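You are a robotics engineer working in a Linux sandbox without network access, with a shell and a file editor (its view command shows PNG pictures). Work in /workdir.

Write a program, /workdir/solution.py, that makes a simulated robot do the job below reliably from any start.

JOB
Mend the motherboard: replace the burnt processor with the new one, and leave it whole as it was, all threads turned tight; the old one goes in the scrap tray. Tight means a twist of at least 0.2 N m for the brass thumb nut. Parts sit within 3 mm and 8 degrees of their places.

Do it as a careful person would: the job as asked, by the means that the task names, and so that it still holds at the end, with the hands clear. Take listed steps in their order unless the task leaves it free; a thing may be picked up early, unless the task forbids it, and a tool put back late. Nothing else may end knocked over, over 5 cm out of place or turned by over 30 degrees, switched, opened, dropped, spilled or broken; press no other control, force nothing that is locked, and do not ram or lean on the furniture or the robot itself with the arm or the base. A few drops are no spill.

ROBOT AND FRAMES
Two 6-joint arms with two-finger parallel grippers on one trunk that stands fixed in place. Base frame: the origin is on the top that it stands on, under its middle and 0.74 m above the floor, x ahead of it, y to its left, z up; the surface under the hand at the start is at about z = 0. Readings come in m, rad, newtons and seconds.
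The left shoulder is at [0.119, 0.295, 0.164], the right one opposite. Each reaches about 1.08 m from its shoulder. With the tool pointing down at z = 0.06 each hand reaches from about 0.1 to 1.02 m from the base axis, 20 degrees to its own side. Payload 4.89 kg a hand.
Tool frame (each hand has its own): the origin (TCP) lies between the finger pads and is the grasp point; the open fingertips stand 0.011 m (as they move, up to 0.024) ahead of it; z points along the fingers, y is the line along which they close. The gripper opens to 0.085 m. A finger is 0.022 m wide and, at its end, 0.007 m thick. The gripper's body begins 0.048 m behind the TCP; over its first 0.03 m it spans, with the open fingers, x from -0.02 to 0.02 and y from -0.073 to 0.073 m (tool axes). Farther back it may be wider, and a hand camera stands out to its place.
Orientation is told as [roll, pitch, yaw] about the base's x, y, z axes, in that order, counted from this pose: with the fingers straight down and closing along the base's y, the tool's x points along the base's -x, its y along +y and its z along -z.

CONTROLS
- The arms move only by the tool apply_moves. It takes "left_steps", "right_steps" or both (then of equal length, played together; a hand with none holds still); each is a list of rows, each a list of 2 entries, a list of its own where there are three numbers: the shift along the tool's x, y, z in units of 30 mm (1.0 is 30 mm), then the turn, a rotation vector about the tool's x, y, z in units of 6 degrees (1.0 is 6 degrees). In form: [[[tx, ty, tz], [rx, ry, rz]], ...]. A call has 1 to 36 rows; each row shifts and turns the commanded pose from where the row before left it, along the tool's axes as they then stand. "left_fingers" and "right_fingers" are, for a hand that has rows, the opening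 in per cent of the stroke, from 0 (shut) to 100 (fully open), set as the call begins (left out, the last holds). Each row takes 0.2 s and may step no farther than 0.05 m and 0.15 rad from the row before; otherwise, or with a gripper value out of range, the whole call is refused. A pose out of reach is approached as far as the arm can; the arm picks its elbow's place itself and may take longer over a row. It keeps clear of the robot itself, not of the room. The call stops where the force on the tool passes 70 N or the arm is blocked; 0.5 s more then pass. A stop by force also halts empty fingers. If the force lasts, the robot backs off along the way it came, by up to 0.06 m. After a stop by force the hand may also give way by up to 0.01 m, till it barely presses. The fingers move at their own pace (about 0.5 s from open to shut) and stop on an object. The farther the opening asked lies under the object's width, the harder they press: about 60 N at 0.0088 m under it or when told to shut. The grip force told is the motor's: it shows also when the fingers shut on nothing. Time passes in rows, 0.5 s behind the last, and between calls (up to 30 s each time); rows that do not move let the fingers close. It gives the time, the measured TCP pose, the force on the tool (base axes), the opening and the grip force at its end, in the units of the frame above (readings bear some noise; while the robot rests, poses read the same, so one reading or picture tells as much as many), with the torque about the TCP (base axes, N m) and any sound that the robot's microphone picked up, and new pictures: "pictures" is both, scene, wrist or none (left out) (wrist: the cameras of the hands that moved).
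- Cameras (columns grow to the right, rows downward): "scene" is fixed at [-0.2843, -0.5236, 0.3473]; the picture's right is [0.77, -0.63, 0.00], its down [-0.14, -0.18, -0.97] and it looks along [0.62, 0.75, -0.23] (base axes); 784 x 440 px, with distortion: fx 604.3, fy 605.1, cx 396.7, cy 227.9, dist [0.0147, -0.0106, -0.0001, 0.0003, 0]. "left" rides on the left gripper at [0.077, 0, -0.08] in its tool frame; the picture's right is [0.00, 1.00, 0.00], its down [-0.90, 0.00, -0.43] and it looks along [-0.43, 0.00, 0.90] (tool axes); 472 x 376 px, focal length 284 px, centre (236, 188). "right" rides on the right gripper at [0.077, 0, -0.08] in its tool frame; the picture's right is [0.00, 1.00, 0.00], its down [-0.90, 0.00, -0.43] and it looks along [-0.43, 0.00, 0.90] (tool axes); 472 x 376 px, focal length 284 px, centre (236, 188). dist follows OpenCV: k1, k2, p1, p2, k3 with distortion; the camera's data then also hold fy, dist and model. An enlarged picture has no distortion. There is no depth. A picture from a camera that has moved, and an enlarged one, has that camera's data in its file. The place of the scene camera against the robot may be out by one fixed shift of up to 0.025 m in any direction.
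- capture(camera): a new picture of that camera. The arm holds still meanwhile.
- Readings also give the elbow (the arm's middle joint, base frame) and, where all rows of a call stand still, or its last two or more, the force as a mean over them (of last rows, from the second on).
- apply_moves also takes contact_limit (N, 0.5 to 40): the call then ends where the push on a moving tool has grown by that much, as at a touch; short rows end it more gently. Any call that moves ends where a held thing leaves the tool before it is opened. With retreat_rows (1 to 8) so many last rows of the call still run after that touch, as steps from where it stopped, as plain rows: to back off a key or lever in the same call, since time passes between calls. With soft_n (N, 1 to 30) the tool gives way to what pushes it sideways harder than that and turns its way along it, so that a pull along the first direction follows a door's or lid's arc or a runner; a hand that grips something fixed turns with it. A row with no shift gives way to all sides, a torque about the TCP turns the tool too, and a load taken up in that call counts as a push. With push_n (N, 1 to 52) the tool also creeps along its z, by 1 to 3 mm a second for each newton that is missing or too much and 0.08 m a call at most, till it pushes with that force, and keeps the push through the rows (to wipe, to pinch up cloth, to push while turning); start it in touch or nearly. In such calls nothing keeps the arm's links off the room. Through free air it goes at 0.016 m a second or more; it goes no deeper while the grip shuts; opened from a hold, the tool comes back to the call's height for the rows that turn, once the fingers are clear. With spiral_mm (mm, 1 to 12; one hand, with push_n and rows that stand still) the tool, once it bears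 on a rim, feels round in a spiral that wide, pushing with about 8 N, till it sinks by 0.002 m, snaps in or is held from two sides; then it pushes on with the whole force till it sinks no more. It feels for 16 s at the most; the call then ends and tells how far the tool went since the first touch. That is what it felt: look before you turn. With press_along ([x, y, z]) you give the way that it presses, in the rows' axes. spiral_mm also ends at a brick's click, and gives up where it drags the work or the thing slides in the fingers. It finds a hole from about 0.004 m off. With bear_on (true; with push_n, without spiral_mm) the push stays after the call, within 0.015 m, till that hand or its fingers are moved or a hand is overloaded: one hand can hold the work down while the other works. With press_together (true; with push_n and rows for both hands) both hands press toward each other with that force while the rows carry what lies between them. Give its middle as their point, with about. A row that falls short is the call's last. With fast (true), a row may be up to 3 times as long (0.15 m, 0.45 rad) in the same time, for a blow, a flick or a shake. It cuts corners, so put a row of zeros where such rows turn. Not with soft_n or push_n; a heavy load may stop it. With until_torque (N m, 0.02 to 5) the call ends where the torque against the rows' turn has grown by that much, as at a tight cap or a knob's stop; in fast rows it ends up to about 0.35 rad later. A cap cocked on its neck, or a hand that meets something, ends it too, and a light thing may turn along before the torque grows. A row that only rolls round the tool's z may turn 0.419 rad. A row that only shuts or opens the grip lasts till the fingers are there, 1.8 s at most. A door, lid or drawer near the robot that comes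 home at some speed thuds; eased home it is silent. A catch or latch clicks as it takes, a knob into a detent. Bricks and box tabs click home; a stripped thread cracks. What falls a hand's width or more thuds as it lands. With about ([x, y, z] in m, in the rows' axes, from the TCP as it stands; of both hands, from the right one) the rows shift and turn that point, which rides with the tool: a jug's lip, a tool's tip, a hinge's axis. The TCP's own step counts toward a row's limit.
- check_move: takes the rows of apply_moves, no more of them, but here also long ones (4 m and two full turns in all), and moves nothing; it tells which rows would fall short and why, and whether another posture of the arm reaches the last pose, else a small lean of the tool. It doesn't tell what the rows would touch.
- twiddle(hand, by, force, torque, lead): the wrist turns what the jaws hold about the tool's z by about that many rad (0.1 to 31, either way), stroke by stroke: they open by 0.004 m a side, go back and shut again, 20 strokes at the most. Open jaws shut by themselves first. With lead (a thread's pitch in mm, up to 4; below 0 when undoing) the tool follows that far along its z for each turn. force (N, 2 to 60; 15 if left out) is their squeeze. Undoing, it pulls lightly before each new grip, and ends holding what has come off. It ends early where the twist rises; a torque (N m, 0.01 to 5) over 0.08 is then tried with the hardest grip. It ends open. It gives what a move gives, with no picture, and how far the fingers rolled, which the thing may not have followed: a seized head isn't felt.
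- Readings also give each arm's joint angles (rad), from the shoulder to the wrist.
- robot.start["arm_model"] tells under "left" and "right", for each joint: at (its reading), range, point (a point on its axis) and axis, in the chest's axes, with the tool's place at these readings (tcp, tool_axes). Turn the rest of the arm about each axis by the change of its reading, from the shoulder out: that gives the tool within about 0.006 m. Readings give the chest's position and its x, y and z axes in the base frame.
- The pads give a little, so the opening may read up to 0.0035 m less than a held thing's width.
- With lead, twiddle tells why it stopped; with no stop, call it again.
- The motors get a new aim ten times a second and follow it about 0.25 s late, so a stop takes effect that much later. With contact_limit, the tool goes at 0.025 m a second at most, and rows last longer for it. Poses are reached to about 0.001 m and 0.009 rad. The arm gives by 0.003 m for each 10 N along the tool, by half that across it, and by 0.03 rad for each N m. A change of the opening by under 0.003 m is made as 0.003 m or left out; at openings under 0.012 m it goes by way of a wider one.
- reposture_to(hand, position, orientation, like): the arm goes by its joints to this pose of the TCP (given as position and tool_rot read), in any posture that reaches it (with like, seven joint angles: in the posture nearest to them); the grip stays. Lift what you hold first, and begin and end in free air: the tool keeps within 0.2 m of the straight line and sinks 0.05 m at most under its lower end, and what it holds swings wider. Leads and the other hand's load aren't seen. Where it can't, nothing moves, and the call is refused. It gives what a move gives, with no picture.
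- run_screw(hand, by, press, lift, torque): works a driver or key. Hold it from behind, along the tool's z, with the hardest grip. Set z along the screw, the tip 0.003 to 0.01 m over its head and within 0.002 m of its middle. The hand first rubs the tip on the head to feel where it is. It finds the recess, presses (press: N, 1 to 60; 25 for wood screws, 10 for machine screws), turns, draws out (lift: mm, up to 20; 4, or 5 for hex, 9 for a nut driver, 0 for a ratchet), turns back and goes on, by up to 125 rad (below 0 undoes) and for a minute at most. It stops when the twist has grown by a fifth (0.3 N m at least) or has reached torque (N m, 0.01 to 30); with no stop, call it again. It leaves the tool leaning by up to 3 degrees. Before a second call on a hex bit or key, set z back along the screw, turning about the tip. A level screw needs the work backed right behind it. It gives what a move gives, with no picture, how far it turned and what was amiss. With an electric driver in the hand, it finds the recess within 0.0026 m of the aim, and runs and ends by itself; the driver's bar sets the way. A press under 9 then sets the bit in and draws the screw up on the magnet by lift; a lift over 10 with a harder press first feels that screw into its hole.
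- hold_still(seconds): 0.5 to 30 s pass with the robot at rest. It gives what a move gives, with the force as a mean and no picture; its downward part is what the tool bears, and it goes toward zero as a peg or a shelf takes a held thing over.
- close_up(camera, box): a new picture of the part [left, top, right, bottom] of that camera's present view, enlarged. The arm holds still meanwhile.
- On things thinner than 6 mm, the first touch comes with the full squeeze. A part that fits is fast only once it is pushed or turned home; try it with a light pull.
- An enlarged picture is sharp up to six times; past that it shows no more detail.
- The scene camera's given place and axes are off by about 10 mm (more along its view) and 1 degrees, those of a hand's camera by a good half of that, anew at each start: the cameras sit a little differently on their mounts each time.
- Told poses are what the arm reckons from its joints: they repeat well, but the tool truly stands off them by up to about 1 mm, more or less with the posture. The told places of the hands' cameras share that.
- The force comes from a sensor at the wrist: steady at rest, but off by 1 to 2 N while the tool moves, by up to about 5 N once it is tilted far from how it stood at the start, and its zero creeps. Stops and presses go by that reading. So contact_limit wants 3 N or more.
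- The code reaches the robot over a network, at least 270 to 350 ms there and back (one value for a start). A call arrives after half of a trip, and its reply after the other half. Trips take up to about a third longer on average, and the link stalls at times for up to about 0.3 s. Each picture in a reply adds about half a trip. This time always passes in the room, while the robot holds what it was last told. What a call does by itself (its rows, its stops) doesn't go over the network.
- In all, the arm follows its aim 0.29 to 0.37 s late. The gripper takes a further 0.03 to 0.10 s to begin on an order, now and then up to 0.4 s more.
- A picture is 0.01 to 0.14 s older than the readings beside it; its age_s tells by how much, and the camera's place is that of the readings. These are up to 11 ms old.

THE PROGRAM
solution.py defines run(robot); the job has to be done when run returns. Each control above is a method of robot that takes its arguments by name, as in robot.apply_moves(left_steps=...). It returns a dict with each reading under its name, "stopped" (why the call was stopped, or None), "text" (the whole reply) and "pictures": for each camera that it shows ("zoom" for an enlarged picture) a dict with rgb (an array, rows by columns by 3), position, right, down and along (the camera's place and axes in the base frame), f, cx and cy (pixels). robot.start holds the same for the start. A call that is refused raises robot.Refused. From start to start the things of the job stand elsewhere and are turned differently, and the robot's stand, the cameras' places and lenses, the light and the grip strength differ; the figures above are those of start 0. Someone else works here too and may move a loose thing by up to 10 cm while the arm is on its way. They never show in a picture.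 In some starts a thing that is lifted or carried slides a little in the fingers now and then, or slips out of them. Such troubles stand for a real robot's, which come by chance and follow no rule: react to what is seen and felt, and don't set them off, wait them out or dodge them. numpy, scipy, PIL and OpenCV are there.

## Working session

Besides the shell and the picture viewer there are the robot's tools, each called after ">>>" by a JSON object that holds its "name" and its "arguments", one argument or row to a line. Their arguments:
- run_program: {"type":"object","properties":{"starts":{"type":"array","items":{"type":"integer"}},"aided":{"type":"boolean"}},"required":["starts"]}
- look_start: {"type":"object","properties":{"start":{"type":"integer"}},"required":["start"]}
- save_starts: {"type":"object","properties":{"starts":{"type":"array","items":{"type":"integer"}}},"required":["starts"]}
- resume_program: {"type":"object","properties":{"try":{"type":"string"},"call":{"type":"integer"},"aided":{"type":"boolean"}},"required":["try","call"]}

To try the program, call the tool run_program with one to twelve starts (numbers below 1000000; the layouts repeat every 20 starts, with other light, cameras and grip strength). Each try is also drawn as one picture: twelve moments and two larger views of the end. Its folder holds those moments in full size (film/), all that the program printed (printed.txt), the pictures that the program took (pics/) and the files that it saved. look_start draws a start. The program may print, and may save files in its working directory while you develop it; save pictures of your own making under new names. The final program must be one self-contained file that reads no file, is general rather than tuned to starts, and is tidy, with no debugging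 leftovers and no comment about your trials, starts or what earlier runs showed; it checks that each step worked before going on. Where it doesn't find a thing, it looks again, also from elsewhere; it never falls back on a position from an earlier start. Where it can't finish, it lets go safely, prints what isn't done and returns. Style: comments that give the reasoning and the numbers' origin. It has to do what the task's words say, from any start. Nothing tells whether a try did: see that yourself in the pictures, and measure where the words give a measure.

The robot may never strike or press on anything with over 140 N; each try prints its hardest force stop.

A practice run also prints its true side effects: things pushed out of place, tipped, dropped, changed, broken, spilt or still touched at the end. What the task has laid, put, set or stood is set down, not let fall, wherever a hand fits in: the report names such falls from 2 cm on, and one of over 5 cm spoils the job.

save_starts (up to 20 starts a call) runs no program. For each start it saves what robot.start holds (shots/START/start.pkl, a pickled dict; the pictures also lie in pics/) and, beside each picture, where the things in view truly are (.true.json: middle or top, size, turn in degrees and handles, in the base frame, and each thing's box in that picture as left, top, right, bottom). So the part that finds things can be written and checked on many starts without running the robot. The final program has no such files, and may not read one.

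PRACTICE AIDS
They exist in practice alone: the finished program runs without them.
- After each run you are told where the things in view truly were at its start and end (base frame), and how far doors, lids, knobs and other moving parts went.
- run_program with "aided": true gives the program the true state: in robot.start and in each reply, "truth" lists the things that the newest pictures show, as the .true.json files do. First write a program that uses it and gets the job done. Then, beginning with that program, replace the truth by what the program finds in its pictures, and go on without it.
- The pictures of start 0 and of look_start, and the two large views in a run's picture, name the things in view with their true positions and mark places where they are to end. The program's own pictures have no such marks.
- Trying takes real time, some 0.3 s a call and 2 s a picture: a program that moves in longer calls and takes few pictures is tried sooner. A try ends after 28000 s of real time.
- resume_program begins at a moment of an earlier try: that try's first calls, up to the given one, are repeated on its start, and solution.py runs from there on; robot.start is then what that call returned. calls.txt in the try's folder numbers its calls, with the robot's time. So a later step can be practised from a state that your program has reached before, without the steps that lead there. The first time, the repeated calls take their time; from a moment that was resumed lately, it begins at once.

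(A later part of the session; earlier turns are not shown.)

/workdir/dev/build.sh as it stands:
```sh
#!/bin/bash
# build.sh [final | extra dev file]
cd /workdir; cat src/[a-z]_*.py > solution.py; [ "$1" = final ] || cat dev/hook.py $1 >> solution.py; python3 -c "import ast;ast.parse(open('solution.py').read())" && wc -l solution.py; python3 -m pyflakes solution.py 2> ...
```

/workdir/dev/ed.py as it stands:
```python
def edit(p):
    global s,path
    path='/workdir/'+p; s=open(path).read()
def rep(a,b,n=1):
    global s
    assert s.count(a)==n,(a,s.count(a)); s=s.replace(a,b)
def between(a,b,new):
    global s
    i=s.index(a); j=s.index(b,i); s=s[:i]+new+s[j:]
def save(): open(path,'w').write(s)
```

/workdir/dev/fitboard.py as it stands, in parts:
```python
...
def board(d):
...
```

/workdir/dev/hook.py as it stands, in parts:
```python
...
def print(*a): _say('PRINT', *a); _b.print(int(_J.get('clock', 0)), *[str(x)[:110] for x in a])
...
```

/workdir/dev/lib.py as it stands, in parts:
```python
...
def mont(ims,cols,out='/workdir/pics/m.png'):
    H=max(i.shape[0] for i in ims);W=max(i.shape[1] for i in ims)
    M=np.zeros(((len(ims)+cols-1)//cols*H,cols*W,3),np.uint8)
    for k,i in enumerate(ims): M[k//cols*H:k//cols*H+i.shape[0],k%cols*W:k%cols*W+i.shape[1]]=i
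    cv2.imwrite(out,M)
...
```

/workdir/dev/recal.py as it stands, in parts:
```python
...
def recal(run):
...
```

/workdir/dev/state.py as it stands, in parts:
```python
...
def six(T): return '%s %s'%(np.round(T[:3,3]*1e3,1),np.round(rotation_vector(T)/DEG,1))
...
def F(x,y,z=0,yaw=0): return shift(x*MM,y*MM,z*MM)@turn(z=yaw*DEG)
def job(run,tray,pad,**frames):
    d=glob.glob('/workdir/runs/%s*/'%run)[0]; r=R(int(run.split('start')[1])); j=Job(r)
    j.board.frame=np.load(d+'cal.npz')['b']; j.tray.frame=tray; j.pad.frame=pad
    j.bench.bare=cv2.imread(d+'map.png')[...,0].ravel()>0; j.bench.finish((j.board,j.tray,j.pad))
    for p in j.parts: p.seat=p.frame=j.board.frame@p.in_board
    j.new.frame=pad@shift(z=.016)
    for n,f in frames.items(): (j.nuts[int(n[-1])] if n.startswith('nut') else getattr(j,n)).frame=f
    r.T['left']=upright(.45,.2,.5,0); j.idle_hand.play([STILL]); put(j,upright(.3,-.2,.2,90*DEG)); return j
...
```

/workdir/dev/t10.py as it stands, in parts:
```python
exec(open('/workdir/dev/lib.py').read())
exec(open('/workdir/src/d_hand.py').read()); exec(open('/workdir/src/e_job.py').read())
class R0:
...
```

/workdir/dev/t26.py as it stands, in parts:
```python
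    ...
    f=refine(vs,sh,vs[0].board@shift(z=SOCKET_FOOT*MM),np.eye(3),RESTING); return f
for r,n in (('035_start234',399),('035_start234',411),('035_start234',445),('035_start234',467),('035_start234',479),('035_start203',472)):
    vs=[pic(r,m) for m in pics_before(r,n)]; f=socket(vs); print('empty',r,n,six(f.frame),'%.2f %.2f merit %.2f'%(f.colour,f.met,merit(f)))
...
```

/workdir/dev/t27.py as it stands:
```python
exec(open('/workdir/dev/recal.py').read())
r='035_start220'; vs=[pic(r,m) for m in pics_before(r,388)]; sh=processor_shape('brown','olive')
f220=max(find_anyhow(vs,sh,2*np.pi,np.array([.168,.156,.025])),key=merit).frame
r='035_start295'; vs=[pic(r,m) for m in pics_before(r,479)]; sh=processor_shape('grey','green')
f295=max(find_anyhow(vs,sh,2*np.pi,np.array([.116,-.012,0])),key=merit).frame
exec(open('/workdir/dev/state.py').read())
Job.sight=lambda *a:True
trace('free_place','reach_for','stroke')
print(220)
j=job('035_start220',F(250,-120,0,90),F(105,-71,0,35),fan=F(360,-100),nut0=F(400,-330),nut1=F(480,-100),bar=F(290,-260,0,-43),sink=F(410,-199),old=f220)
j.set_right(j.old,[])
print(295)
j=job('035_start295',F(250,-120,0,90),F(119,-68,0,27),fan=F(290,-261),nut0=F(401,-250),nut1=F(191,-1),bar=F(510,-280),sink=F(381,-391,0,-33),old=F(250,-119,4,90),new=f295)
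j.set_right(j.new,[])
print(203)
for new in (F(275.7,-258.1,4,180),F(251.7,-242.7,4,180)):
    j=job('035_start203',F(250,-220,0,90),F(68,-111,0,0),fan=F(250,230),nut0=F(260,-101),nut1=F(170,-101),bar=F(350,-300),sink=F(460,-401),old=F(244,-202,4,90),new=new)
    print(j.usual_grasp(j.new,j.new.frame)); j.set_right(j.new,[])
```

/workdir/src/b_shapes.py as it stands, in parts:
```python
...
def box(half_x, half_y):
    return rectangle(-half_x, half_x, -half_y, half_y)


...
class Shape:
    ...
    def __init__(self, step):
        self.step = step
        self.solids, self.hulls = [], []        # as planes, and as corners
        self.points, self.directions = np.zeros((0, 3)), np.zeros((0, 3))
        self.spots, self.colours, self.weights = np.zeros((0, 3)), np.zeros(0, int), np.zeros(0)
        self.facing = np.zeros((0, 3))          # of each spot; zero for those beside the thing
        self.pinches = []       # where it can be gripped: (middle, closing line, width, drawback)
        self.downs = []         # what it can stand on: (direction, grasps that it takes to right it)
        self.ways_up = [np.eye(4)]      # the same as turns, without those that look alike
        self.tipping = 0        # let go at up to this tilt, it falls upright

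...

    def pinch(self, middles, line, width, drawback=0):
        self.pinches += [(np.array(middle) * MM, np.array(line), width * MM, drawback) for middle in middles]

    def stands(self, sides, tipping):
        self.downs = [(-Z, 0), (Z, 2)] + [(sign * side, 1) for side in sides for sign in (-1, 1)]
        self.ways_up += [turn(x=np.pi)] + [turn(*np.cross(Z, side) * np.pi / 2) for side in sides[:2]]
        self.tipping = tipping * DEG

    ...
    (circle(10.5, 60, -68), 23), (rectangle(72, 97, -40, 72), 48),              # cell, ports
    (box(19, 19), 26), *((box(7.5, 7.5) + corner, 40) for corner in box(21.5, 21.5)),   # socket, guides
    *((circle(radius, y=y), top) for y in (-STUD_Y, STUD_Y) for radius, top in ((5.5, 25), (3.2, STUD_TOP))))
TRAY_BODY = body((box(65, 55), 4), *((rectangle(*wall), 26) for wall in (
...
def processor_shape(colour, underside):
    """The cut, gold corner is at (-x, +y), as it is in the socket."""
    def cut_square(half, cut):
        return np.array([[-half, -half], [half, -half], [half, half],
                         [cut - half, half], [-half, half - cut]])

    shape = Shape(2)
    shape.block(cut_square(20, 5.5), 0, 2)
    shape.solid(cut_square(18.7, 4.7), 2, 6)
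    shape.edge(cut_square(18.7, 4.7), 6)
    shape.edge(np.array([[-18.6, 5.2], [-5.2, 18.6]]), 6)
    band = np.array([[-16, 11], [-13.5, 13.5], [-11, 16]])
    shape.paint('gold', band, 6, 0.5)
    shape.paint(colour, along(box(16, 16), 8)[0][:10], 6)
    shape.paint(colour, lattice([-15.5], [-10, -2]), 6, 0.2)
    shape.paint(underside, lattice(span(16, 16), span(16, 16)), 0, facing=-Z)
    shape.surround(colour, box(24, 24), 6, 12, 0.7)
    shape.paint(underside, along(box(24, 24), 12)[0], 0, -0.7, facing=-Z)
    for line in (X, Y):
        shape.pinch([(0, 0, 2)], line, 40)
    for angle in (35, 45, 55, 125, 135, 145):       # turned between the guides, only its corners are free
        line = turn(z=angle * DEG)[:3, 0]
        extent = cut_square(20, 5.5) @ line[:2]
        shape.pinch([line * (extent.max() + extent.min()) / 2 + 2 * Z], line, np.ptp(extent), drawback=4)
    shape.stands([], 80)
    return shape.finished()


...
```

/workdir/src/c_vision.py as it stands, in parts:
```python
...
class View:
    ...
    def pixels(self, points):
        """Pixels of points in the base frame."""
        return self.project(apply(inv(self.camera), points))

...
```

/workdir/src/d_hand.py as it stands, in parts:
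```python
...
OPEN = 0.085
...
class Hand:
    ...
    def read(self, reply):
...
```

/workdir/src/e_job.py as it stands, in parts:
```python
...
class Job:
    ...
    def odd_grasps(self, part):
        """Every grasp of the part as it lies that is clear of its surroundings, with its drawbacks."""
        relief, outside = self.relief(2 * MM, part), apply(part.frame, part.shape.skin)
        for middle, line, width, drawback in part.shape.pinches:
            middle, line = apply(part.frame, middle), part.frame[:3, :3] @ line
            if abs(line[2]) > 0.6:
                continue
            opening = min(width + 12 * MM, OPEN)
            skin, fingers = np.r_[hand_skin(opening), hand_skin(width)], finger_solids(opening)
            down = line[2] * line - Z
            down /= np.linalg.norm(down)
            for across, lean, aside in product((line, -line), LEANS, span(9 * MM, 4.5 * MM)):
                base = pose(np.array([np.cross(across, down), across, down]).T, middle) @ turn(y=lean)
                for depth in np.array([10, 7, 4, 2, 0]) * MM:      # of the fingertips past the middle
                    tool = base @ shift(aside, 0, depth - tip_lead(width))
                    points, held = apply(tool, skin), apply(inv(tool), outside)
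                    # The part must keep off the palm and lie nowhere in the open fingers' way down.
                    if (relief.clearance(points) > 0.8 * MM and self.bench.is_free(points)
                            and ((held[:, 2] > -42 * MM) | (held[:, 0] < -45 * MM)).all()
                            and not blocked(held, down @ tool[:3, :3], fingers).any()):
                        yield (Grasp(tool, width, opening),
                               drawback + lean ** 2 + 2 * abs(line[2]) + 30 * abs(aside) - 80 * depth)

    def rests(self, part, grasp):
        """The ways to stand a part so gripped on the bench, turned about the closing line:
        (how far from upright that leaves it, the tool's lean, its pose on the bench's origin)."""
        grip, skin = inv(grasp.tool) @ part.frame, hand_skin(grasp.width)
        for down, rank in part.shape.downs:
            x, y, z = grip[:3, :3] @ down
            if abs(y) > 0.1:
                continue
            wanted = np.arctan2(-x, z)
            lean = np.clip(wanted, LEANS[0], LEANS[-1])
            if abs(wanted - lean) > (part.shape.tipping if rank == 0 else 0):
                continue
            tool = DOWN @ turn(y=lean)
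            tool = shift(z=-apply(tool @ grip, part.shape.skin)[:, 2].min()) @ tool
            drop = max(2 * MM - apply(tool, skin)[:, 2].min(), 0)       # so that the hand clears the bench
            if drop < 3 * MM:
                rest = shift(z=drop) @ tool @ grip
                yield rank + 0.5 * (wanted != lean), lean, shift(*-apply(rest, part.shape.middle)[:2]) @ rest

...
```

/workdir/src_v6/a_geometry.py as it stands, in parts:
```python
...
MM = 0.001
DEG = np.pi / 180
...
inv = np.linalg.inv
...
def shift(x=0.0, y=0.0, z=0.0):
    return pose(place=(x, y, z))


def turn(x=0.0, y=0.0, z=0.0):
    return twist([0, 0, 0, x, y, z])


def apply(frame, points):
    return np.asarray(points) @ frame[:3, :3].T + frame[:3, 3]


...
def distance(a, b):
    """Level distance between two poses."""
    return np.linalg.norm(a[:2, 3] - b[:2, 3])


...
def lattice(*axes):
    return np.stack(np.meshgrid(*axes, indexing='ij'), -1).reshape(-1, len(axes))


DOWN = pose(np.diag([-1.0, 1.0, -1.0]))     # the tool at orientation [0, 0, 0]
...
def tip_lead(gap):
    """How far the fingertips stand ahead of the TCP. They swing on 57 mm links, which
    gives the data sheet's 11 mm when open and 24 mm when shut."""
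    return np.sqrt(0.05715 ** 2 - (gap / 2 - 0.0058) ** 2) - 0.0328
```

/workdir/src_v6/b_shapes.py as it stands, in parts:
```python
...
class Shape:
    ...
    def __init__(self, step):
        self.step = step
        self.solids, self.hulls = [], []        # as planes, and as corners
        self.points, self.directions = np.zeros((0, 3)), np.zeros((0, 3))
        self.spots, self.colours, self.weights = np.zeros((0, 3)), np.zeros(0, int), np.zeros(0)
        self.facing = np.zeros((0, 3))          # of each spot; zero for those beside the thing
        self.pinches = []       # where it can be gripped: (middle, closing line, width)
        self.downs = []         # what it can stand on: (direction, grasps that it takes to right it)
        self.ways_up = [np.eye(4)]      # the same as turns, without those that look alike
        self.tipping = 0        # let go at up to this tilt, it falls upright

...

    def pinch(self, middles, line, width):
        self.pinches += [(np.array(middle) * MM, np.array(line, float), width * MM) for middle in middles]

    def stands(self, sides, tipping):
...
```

```bash
cd /workdir; cat > /tmp/e5.py <<'E'
exec(open('/workdir/dev/ed.py').read())
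edit('src/b_shapes.py')
rep("# where it can be gripped: (middle, closing line, width, drawback)","# where it can be gripped: (middle, closing line, width)")
rep('''    def pinch(self, middles, line, width, drawback=0):
        self.pinches += [(np.array(middle) * MM, np.array(line), width * MM, drawback) for middle in middles]
''','''    def pinch(self, middles, line, width):
        self.pinches += [(np.array(middle) * MM, line, width * MM) for middle in middles]
''')
between("    for angle in (35, 45, 55, 125","    shape.stands([], 80)","")
save()
edit('src/e_job.py')
rep('''        for middle, line, width, drawback in part.shape.pinches:
            middle, line = apply(part.frame, middle), part.frame[:3, :3] @ line
            if abs(line[2]) > 0.6:
                continue
''','''        pinches = [(apply(part.frame, middle), part.frame[:3, :3] @ line, width, 0)
                   for middle, line, width in part.shape.pinches]
        if part in (self.old, self.new) and distance(part.frame, part.seat) < 12 * MM:
            # Turned between the socket's guides, it is taken by the corners that stick out.
            x, _, z = apply(inv(part.seat), outside).T
            middle = apply(part.seat, [(x.max() + x.min()) / 2, 0, z.mean()])
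            pinches.append((middle, part.seat[:3, 0], np.ptp(x), 4))
        for middle, line, width, drawback in pinches:
            if abs(line[2]) > 0.6:
                continue
''')
rep("            if abs(y) > 0.1:","            if abs(y) > 0.3:")
save()
E
python3 /tmp/e5.py; python3 dev/t27.py | head -4; cat > dev/t28.py <<'E'
exec(open('/workdir/dev/state.py').read())
rng=np.random.default_rng(0)
for yaw in (20,28,35,45,57,65,72):
    res=[]
    for _ in range(5):
        f=F(165+rng.uniform(-5,5),150+rng.uniform(-5,5),27.5,yaw)@turn(*rng.normal(0,4*DEG,2))
        j=job('035_start220',F(250,-120,0,90),F(105,-71,0,35),fan=F(360,-100),nut0=F(400,-330),nut1=F(480,-100),bar=F(290,-260,0,-43),sink=F(410,-199),old=f)
        j.board.frame=shift(*rng.uniform(-.001,.001,2))@j.board.frame@turn(z=rng.normal(0,.003)); j.old.seat=j.board.frame@j.old.in_board
        pl=[(c,g) for g,c in j.odd_grasps(j.old) for _ in j.rests(j.old,g)]
        if pl:
            c,g=min(pl,key=lambda p:p[0]); res.append('%d w%.0f tip%.0f'%(len(pl),g.width*1e3,apply(g.tool,[0,0,tip_lead(g.width)])[2]*1e3))
        else: res.append('-')
    print(yaw,res)
E
python3 dev/t28.py
```

```text
220
   stroke burnt processor 0 [-0.025  0.017  0.   ] [ 1.571  0.     3.142 -1.571] -> True 0.0s
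295
   reach_for [115.1 -13.5  26.2] [ -4.5  -9.8 -68.5] w40 -> True 0.0s
20 ['-', '-', '-', '-', '-']
28 ['-', '-', '-', '-', '-']
35 ['-', '-', '-', '-', '-']
45 ['-', '-', '-', '-', '-']
57 ['-', '-', '-', '-', '-']
65 ['-', '-', '-', '-', '-']
72 ['-', '-', '-', '-', '-']
```

```bash
cd /workdir; cat > dev/t29.py <<'E'
exec(open('/workdir/dev/recal.py').read())
ims=[]
for n in (391,395,399):
  v=pic('035_start234',n)
  for z in (30,40):
    g=np.linspace(-36,36,460); P=apply(v.board,np.c_[lattice(g[::-1],g[::-1]),np.full(460*460,z)]*MM)
    px=v.pixels(P).reshape(460,460,2).astype(np.float32); im=cv2.remap(np.ascontiguousarray(v.raw[...,::-1]),px,None,cv2.INTER_CUBIC)
    im=(255*(im/255.)**.55).astype(np.uint8)
    for c in (-29,-14,14,29):
        k=int(round((36-c)/72*459)); im[k,::4]=(0,255,255); im[::4,k]=(0,255,255)
    cv2.putText(im,'z %d'%z,(3,14),0,.5,(255,255,255)); ims.append(im)
mont(ims[0::2]+ims[1::2],3)
E
python3 dev/t29.py
```

```text
(no output)
```

View /workdir/pics/m.png

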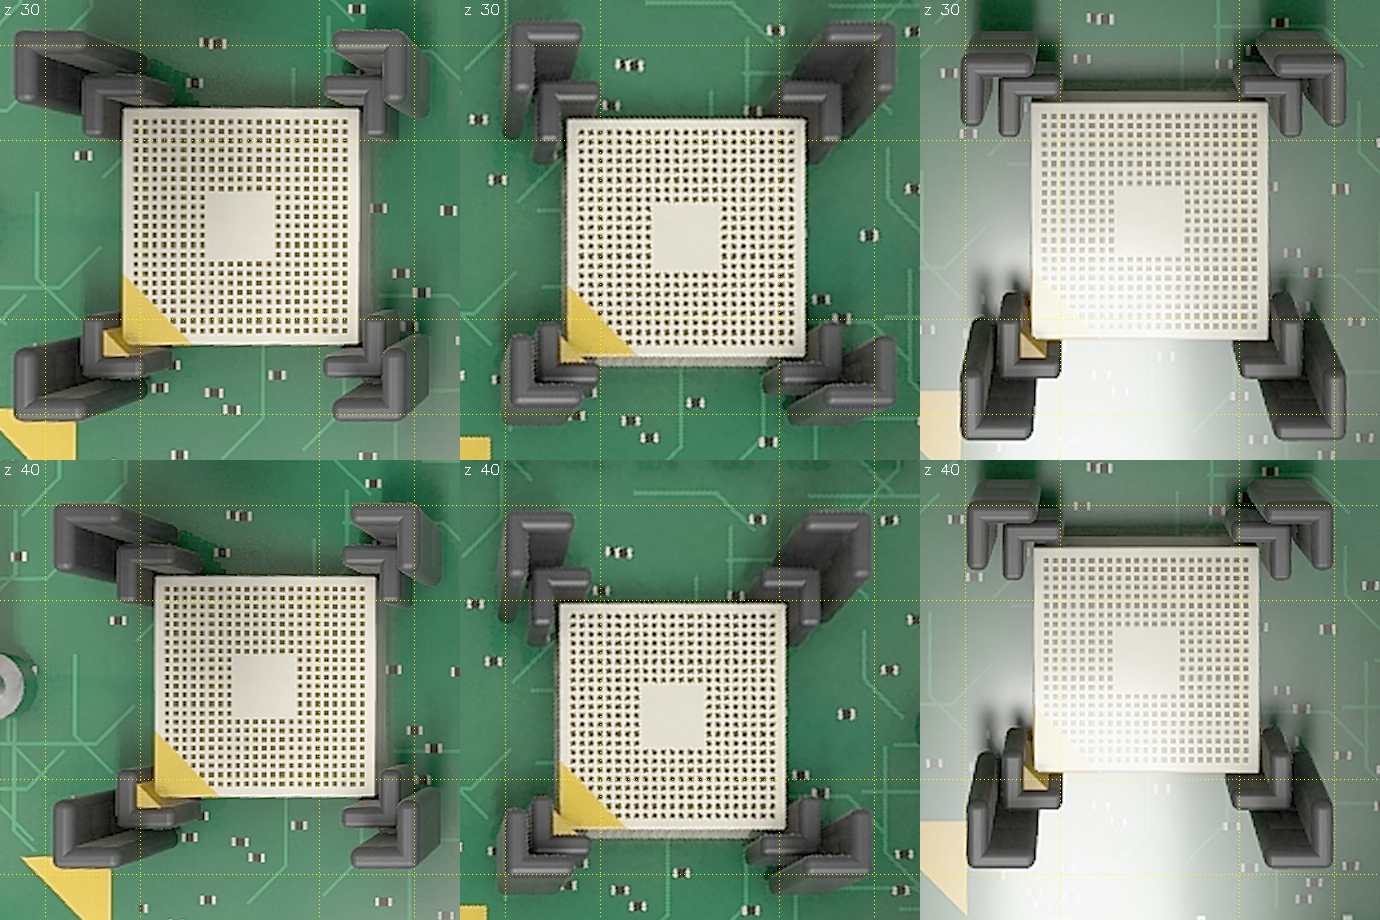

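```bash
cd /workdir; python3 - <<'E'
exec(open('/workdir/dev/ed.py').read())
edit('src/b_shapes.py')
rep('''    (box(19, 19), 26), *((box(7.5, 7.5) + corner, 40) for corner in box(21.5, 21.5)),   # socket, guides
''','''    (box(19, 19), 26), *((box(4.5, 4.5) + corner, 30) for corner in box(19, 19)),   # socket, its guides
    *((box(5.3, 5.3) + corner, 40) for corner in box(23.3, 23.3)),              # the heat sink's guides
''')
save()
E
python3 dev/t27.py | head -3; python3 dev/t28.py
```

```text
220
   reach_for [169.1 146.6  48.2] [  7.9   7.8 -89.8] w52 -> True 0.0s
   free_place burnt processor [0.  0.2 2.6] [  1.5  -5.  147.1] -> [190.1  -9.9   2.6] [ -0.5  -4.5 102.1] 0.0s
20 ['16 w49 tip28', '12 w49 tip28', '8 w49 tip30', '18 w49 tip28', '6 w49 tip30']
28 ['8 w52 tip30', '8 w51 tip30', '12 w52 tip28', '22 w51 tip26', '8 w52 tip28']
35 ['6 w53 tip28', '8 w53 tip30', '8 w53 tip28', '14 w53 tip28', '12 w52 tip27']
45 ['12 w53 tip30', '10 w53 tip28', '28 w53 tip26', '12 w53 tip28', '14 w53 tip28']
57 ['24 w52 tip26', '8 w52 tip30', '10 w52 tip28', '22 w52 tip26', '28 w52 tip23']
65 ['20 w51 tip28', '8 w51 tip30', '8 w51 tip29', '6 w51 tip30', '10 w51 tip28']
72 ['10 w49 tip28', '8 w49 tip28', '6 w49 tip30', '12 w49 tip28', '6 w49 tip29']
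```

```bash
cd /workdir; python3 - <<'E'
exec(open('/workdir/dev/ed.py').read())
edit('src/e_job.py')
rep('''        relief, outside = self.relief(2 * MM, part), apply(part.frame, part.shape.skin)
        pinches = [(apply(part.frame, middle), part.frame[:3, :3] @ line, width, 0)
''','''        outside = apply(part.frame, part.shape.skin)
        pinches = [(apply(part.frame, middle), part.frame[:3, :3] @ line, width, 2 * MM, 0)
''')
rep('''            pinches.append((middle, part.seat[:3, 0], np.ptp(x), 4))
        for middle, line, width, drawback in pinches:
            if abs(line[2]) > 0.6:
                continue
            opening = min(width + 12 * MM, OPEN)
''','''            pinches.append((middle, part.seat[:3, 0], np.ptp(x), 0, 4))
        for middle, line, width, margin, drawback in pinches:
            if abs(line[2]) > 0.6:
                continue
            relief, opening = self.relief(margin, part), min(width + 12 * MM, OPEN)
''')
save()
E
python3 dev/t27.py | head -3; python3 dev/t28.py; cat dev/auto.py dev/cases.txt
```

```text
220
   reach_for [169.1 149.8  46.5] [ -0.   -0.  -90.1] w52 -> True 0.0s
   free_place burnt processor [0.  0.2 4.3] [  1.5  -5.  147.1] -> [220.2 -10.    4.3] [-2.  -3.6 57.1] 0.0s
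20 ['28 w49 tip28', '45 w49 tip26', '31 w49 tip28', '38 w49 tip26', '25 w49 tip28']
28 ['46 w52 tip26', '21 w51 tip28', '44 w52 tip28', '54 w51 tip26', '40 w52 tip26']
35 ['23 w53 tip28', '36 w53 tip28', '30 w53 tip28', '49 w53 tip28', '58 w52 tip25']
45 ['60 w53 tip26', '27 w53 tip28', '57 w53 tip26', '58 w53 tip26', '58 w53 tip26']
57 ['36 w52 tip26', '34 w52 tip28', '43 w52 tip26', '50 w52 tip26', '80 w52 tip23']
65 ['32 w51 tip28', '34 w51 tip26', '46 w51 tip26', '35 w51 tip26', '38 w51 tip26']
72 ['36 w49 tip28', '36 w49 tip28', '24 w49 tip28', '30 w49 tip26', '23 w49 tip27']
# resume any logged run at a call: finds the run and call by the hand's position, rebuilds the Job, goes on for STEPS steps
exec(open('/workdir/dev/restore.py').read())
import re as _re
def _dev(robot):
    p = np.array(robot.start['right_position']) * 1e3
    for run_, call, steps_ in eval(open('/workdir/dev/cases.txt').read()):
        lines = open('/workdir/runs/%s/log.txt' % run_).read().split('\n')
        k = next(i for i, l in enumerate(lines) if ' #%d ' % call in l)
        q = np.array(_re.findall(r'\[([^\]]*)\]', lines[k])[0].split(), float)
        if np.abs(p - q).max() < 0.6: break
    else: raise SystemExit('no case')
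    names = {'fan': 'fan', 'first thumb nut': 'nut0', 'second thumb nut': 'nut1', 'clamp bar': 'bar', 'heat sink': 'sink', 'burnt processor': 'old', 'new processor': 'new', 'scrap tray': 'tray'}
    frames, step, lost = {}, None, None
    for l in lines[:k + 1]:
        m = _re.search(r'SIGHT (.*) True \[([^\]]*)\]\[([^\]]*)\]', l) or _re.search(r'DROP (.*) \[([^\]]*)\]\[([^\]]*)\]', l)
        if m: frames[names[m[1]]] = (*map(float, m[2].split()), float(m[3].split()[2]))
        m = _re.search(r'The (.*) has slipped', l)
        if m: lost = m[1]
        m = _re.search(r'MISFIT ([a-z ]*) \d', l) or _re.search(r'NUT()xx', l)
        if m: frames.pop(names[m[1]], None)
        m = _re.search(r'\d (TAKE_OFF|SCRAP|PUT_ON|SCREW_ON|TIGHTEN) ?(.*)', l)
        if m and not (m[1] == 'PUT_ON' and 'nut' in m[2]): step, lost = (m[1].lower(), m[2].strip()), None
    st = int(run_.split('start')[1]) % 20
    frames.setdefault('tray', (800, 800, 0, 0)); frames['pad'] = (800, 800, 0, 0)
    job = _restore(robot, run_, frames)
    views = []
    for f in sorted((f for f in _glob.glob('/workdir/runs/%s/pics/*right.png' % run_) if '/000_' not in f), key=lambda f: int(f.split('/')[-1].split('_')[0]))[:3]:
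        c = _json.load(open(f.replace('.png', '.json'))); c['rgb'] = cv2.imread(f)[..., ::-1]
        v = View(c, np.eye(4), OPEN, job.eye.mount_error, job.eye.bench_chroma); v.tool = v.told @ inv(job.eye.mount); views.append(v)
    for th in (job.pad, job.tray):
        if th.frame[0, 3] > .7: th.frame = None; job.spot(th, views)
    if 'new' not in frames and step[0] in ('take_off', 'scrap'): job.new.frame = job.pad.frame @ shift(z=.016)
    job.bench.finish((job.board, job.tray, job.pad))
    np.savez('cal.npz', e=job.eye.mount_error, b=job.board.frame, c=job.eye.bench_chroma)
    for part in job.parts:
        if part.name == lost: part.doubtful = True
    steps = job.steps()
    i = next(i for i, s in enumerate(steps) if s[1].__name__ in (step[0], 'g') and {'take_off': 'taken off', 'scrap': 'laid in', 'put_on': ' on', 'screw_on': 'screwed', 'tighten': 'tight'}[step[0]] in s[0] and step[1] in s[0] and not (step[0] == 'put_on' and 'off' in s[0]))
    _say('RESUME', run_, call, steps[i][0], lost, {n: np.round(f) for n, f in frames.items()})
    try:
        for _, f, *a in steps[i:i + steps_]: f(*a)
        print('steps done')
    except Trouble as e: print(e)
    job.withdraw()
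[('021_start22',553,1),('021_start36',448,1),('021_start37',350,1),('021_start19',55,1)]
```

```bash
cd /workdir; cat > dev/t30.py <<'E'
exec(open('/workdir/dev/state.py').read())
f=F(167,153,27.5,50)
j=job('035_start220',F(250,-120,0,90),F(105,-71,0,35),fan=F(360,-100),nut0=F(400,-330),nut1=F(480,-100),bar=F(290,-260,0,-43),sink=F(410,-199),old=f)
for g,c in sorted(j.odd_grasps(j.old),key=lambda p:p[1])[:8]: print(six(g.tool@DOWN),round(c,2),'tip',round(apply(g.tool,[0,0,tip_lead(g.width)])[2]*1e3,1),[(r[0],round(r[1],2)) for r in j.rests(j.old,g)])
E
python3 dev/t30.py
```

```text
[168.8 149.8  40.5] [ -0.   -0.  -90.1] 3.2 tip 20.0 []
[168.8 149.8  40.5] [ 0.   0.  89.9] 3.2 tip 20.0 []
[168.8 149.8  43.5] [ -0.   -0.  -90.1] 3.44 tip 23.0 []
[168.8 149.8  43.5] [ 0.   0.  89.9] 3.44 tip 23.0 []
[168.8 152.1  43.3] [ -7.9  -7.8 -89.8] 3.47 tip 23.1 []
[168.8 147.4  43.3] [  7.9   7.8 -89.8] 3.47 tip 23.1 []
[168.8 147.4  43.3] [ 7.8 -7.9 89.7] 3.47 tip 23.1 []
[168.8 152.1  43.3] [-7.8  7.9 89.7] 3.47 tip 23.1 []
```

```bash
cd /workdir; python3 - <<'E'
exec(open('/workdir/dev/ed.py').read())
edit('src/e_job.py')
rep('''            if drop < 3 * MM:
''','''            if drop < (3 if rank or wanted != lean else 6) * MM:        # flat on its foot it lands safely
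''')
save()
E
python3 dev/t27.py | head -3; python3 dev/t28.py; cat dev/restore.py; for r in 220 203 234 295; do grep -n "DROP.*processor" -A3 runs/035_start$r/log.txt | cut -c1-140 | grep "#\|DROP" | tail -4; done
```

```text
220
   reach_for [169.1 149.8  43.5] [ -0.   -0.  -90.1] w52 -> True 0.0s
   free_place burnt processor [0.  0.2 7.3] [  1.5  -5.  147.1] -> [220.2 -10.    7.3] [-2.  -3.6 57.1] 0.0s
20 ['50 w49 tip26', '71 w49 tip23', '57 w49 tip26', '58 w49 tip23', '53 w49 tip26']
28 ['76 w52 tip23', '47 w51 tip26', '78 w52 tip26', '82 w51 tip23', '56 w52 tip23']
35 ['52 w53 tip26', '36 w53 tip28', '66 w53 tip26', '60 w53 tip26', '73 w52 tip22']
45 ['96 w53 tip23', '55 w53 tip26', '75 w53 tip23', '82 w53 tip23', '88 w53 tip23']
57 ['56 w52 tip23', '56 w52 tip26', '66 w52 tip23', '80 w52 tip23', '102 w52 tip20']
65 ['48 w51 tip26', '54 w51 tip23', '69 w51 tip23', '58 w51 tip23', '56 w51 tip23']
72 ['72 w49 tip26', '36 w49 tip28', '54 w49 tip26', '50 w49 tip23', '23 w49 tip27']
import glob as _glob, json as _json
def _restore(robot, run, frames):
    """a Job as it stood in that run: calibration and bench map from its pictures"""
    d = '/workdir/runs/%s/' % run; k = int(run.split('start')[1]) % 20; _J['start'] = k
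    first = _pk.load(open('/workdir/shots/%d/start.pkl' % k, 'rb'))
    now = robot.start; robot.start = first; job = Job(robot); job.hand.read(now)
    cal = np.load(d + 'cal.npz'); job.eye.mount_error, job.board.frame, job.eye.bench_chroma = cal['e'], cal['b'], cal['c']
    files = sorted((f for f in _glob.glob(d + 'pics/*right.png') if '/000_' not in f), key=lambda f: int(f.split('/')[-1].split('_')[0]))[:12]
    for f in files:
        c = _json.load(open(f.replace('.png', '.json'))); c['rgb'] = cv2.imread(f)[..., ::-1]
        v = View(c, np.eye(4), OPEN, cal['e'], cal['c']); v.tool = v.told @ inv(job.eye.mount); job.bench.add(v)
    for p in job.parts: p.seat = p.frame = job.board.frame @ p.in_board
    for name, (x, y, z, yaw) in frames.items():
        th = job.nuts[int(name[-1])] if name.startswith('nut') else getattr(job, name)
        th.frame = shift(x * MM, y * MM, z * MM) @ turn(z=yaw * DEG)
    job.bench.finish((job.board, job.tray, job.pad))
    return job
402: 640.2   PRINT DROP burnt processor [165.7 149.1  55.6][-0.1 -0.  -0.7]
403- 641.9    #367 apply 1 {'right_fingers': 54.2} [165.3 149.2  75.1] [ 0.6  0.2 89.5] F [-0.2, -0.6, -0.2] Mz -0.01 gap 46.4 0.2 
405- 643.5    #368 apply 3  [164.3 149.6 124.9] [ 0.6  0.2 89.5] F [0.6, -0.7, -0.5] Mz -0.02 gap 46.4 0.1 
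418: 679.6   PRINT DROP new processor [ 270.6 -269.6   47.9][  -1.6   12.1 -158.7]
419- 681.3    #379 apply 1 {'right_fingers': 54.1} [ 269.8 -267.2   63.4] [ -0.2 -12.7 -68.6] F [-0.5, 0.9, 0.5] Mz 0.01 gap 46.4 0.2 
421- 682.9    #380 apply 3  [ 269.5 -267.2  113.7] [ -0.2 -12.7 -68.6] F [-0.2, 0.4, 0.3] Mz 0.0 gap 46.4 0.0 
325- 542.6    #291 apply 3  [221.6 -68.1 107.3] [  0.2   0.  134.9] F [-0.6, -0.4, -0.3] Mz 0.0 gap 45.6 0.0 
415: 711.4   PRINT DROP new processor [127.9 -24.5 108.7][-0.2 -0.4  7.5]
416- 712.8    #382 apply 1 {'right_fingers': 54.0} [127.7 -24.2 128.4] [-0.2  0.1 97.6] F [-0.2, -0.4, -0.3] Mz -0.01 gap 45.6 0.0 
418- 714.4    #383 apply 3  [127.8 -23.7 178.4] [-0.2  0.1 97.6] F [-0.5, -0.6, -0.6] Mz 0.0 gap 45.6 0.0 
355- 643.9    #325 apply 3  [179.8  80.3 178.6] [-0.1  0.  67.5] F [-0.2, -0.1, 0.2] Mz -0.01 gap 45.5 0.1 
483: 900.9   PRINT DROP new processor [115.6 -13.9  28.4][ 0.1 -0.  20.4]
484- 902.2    #462 apply 1 {'right_fingers': 54.1} [115.6 -13.4  48.6] [  0.1   0.  110.7] F [-0.3, -1.4, 1.1] Mz 0.01 gap 45.5 0.1 
486- 903.8    #463 apply 3  [116.3 -13.4  98.6] [  0.1   0.  110.7] F [-1.3, -1.0, 0.9] Mz 0.0 gap 45.5 0.1 
```

```bash
cd /workdir && dev/build.sh && python3 dev/mock.py 4 2>&1 | tail -20; awk 'length>110' src/*.py; wc -l src/*.py; ls dev runs | head -120
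```

```text
2136 solution.py
764 The motherboard is mended.
767 done 767.8000000000171
   103 src/a_geometry.py
   341 src/b_shapes.py
   293 src/c_vision.py
   289 src/d_hand.py
  1036 src/e_job.py
  2062 total
dev:
an.py
auto.py
base.py
build.sh
bundle0.py
cal0.pkl
cal1.pkl
cal2.pkl
cases.txt
drops.py
e1.py
e10.py
e2.py
e3.py
e4.py
e5.py
e6.py
e7.py
e8.py
e9.py
ed.py
events.py
fitboard.py
flip.py
hook.py
lg.sh
lib.py
mock.py
mont.py
r1.py
raw.sh
recal.py
rect.py
restore.py
room.py
seq.py
show.py
show.sh
state.py
t1.py
t10.py
t11.py
t12.py
t13.py
t2.py
t20.py
t21.py
t22.py
t23.py
t24.py
t25.py
t26.py
t27.py
t28.py
t29.py
t3.py
t30.py
t4.py
t5.py
t6.py
t7.py
t8.py
t9.py
up.py
vis0.py

runs:
002_start1
003_start2
004_start4
005_start4
006_start4
007_start4
008_start4
009_start4
010_start4
011_start17
012_start0
012_start10
012_start12
012_start16
012_start17
012_start2
012_start4
012_start5
012_start7
012_start9
013_start4
014_start4
015_start0
015_start1
015_start2
015_start3
015_start5
015_start6
015_start7
015_start8
016_start0
016_start10
016_start2
016_start3
016_start4
016_start5
016_start6
016_start9
017_start11
017_start12
017_start13
017_start14
018_start12
018_start13
019_start15
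019_start16
019_start17
019_start18
020_start18
021_start19
021_start21
021_start22
```

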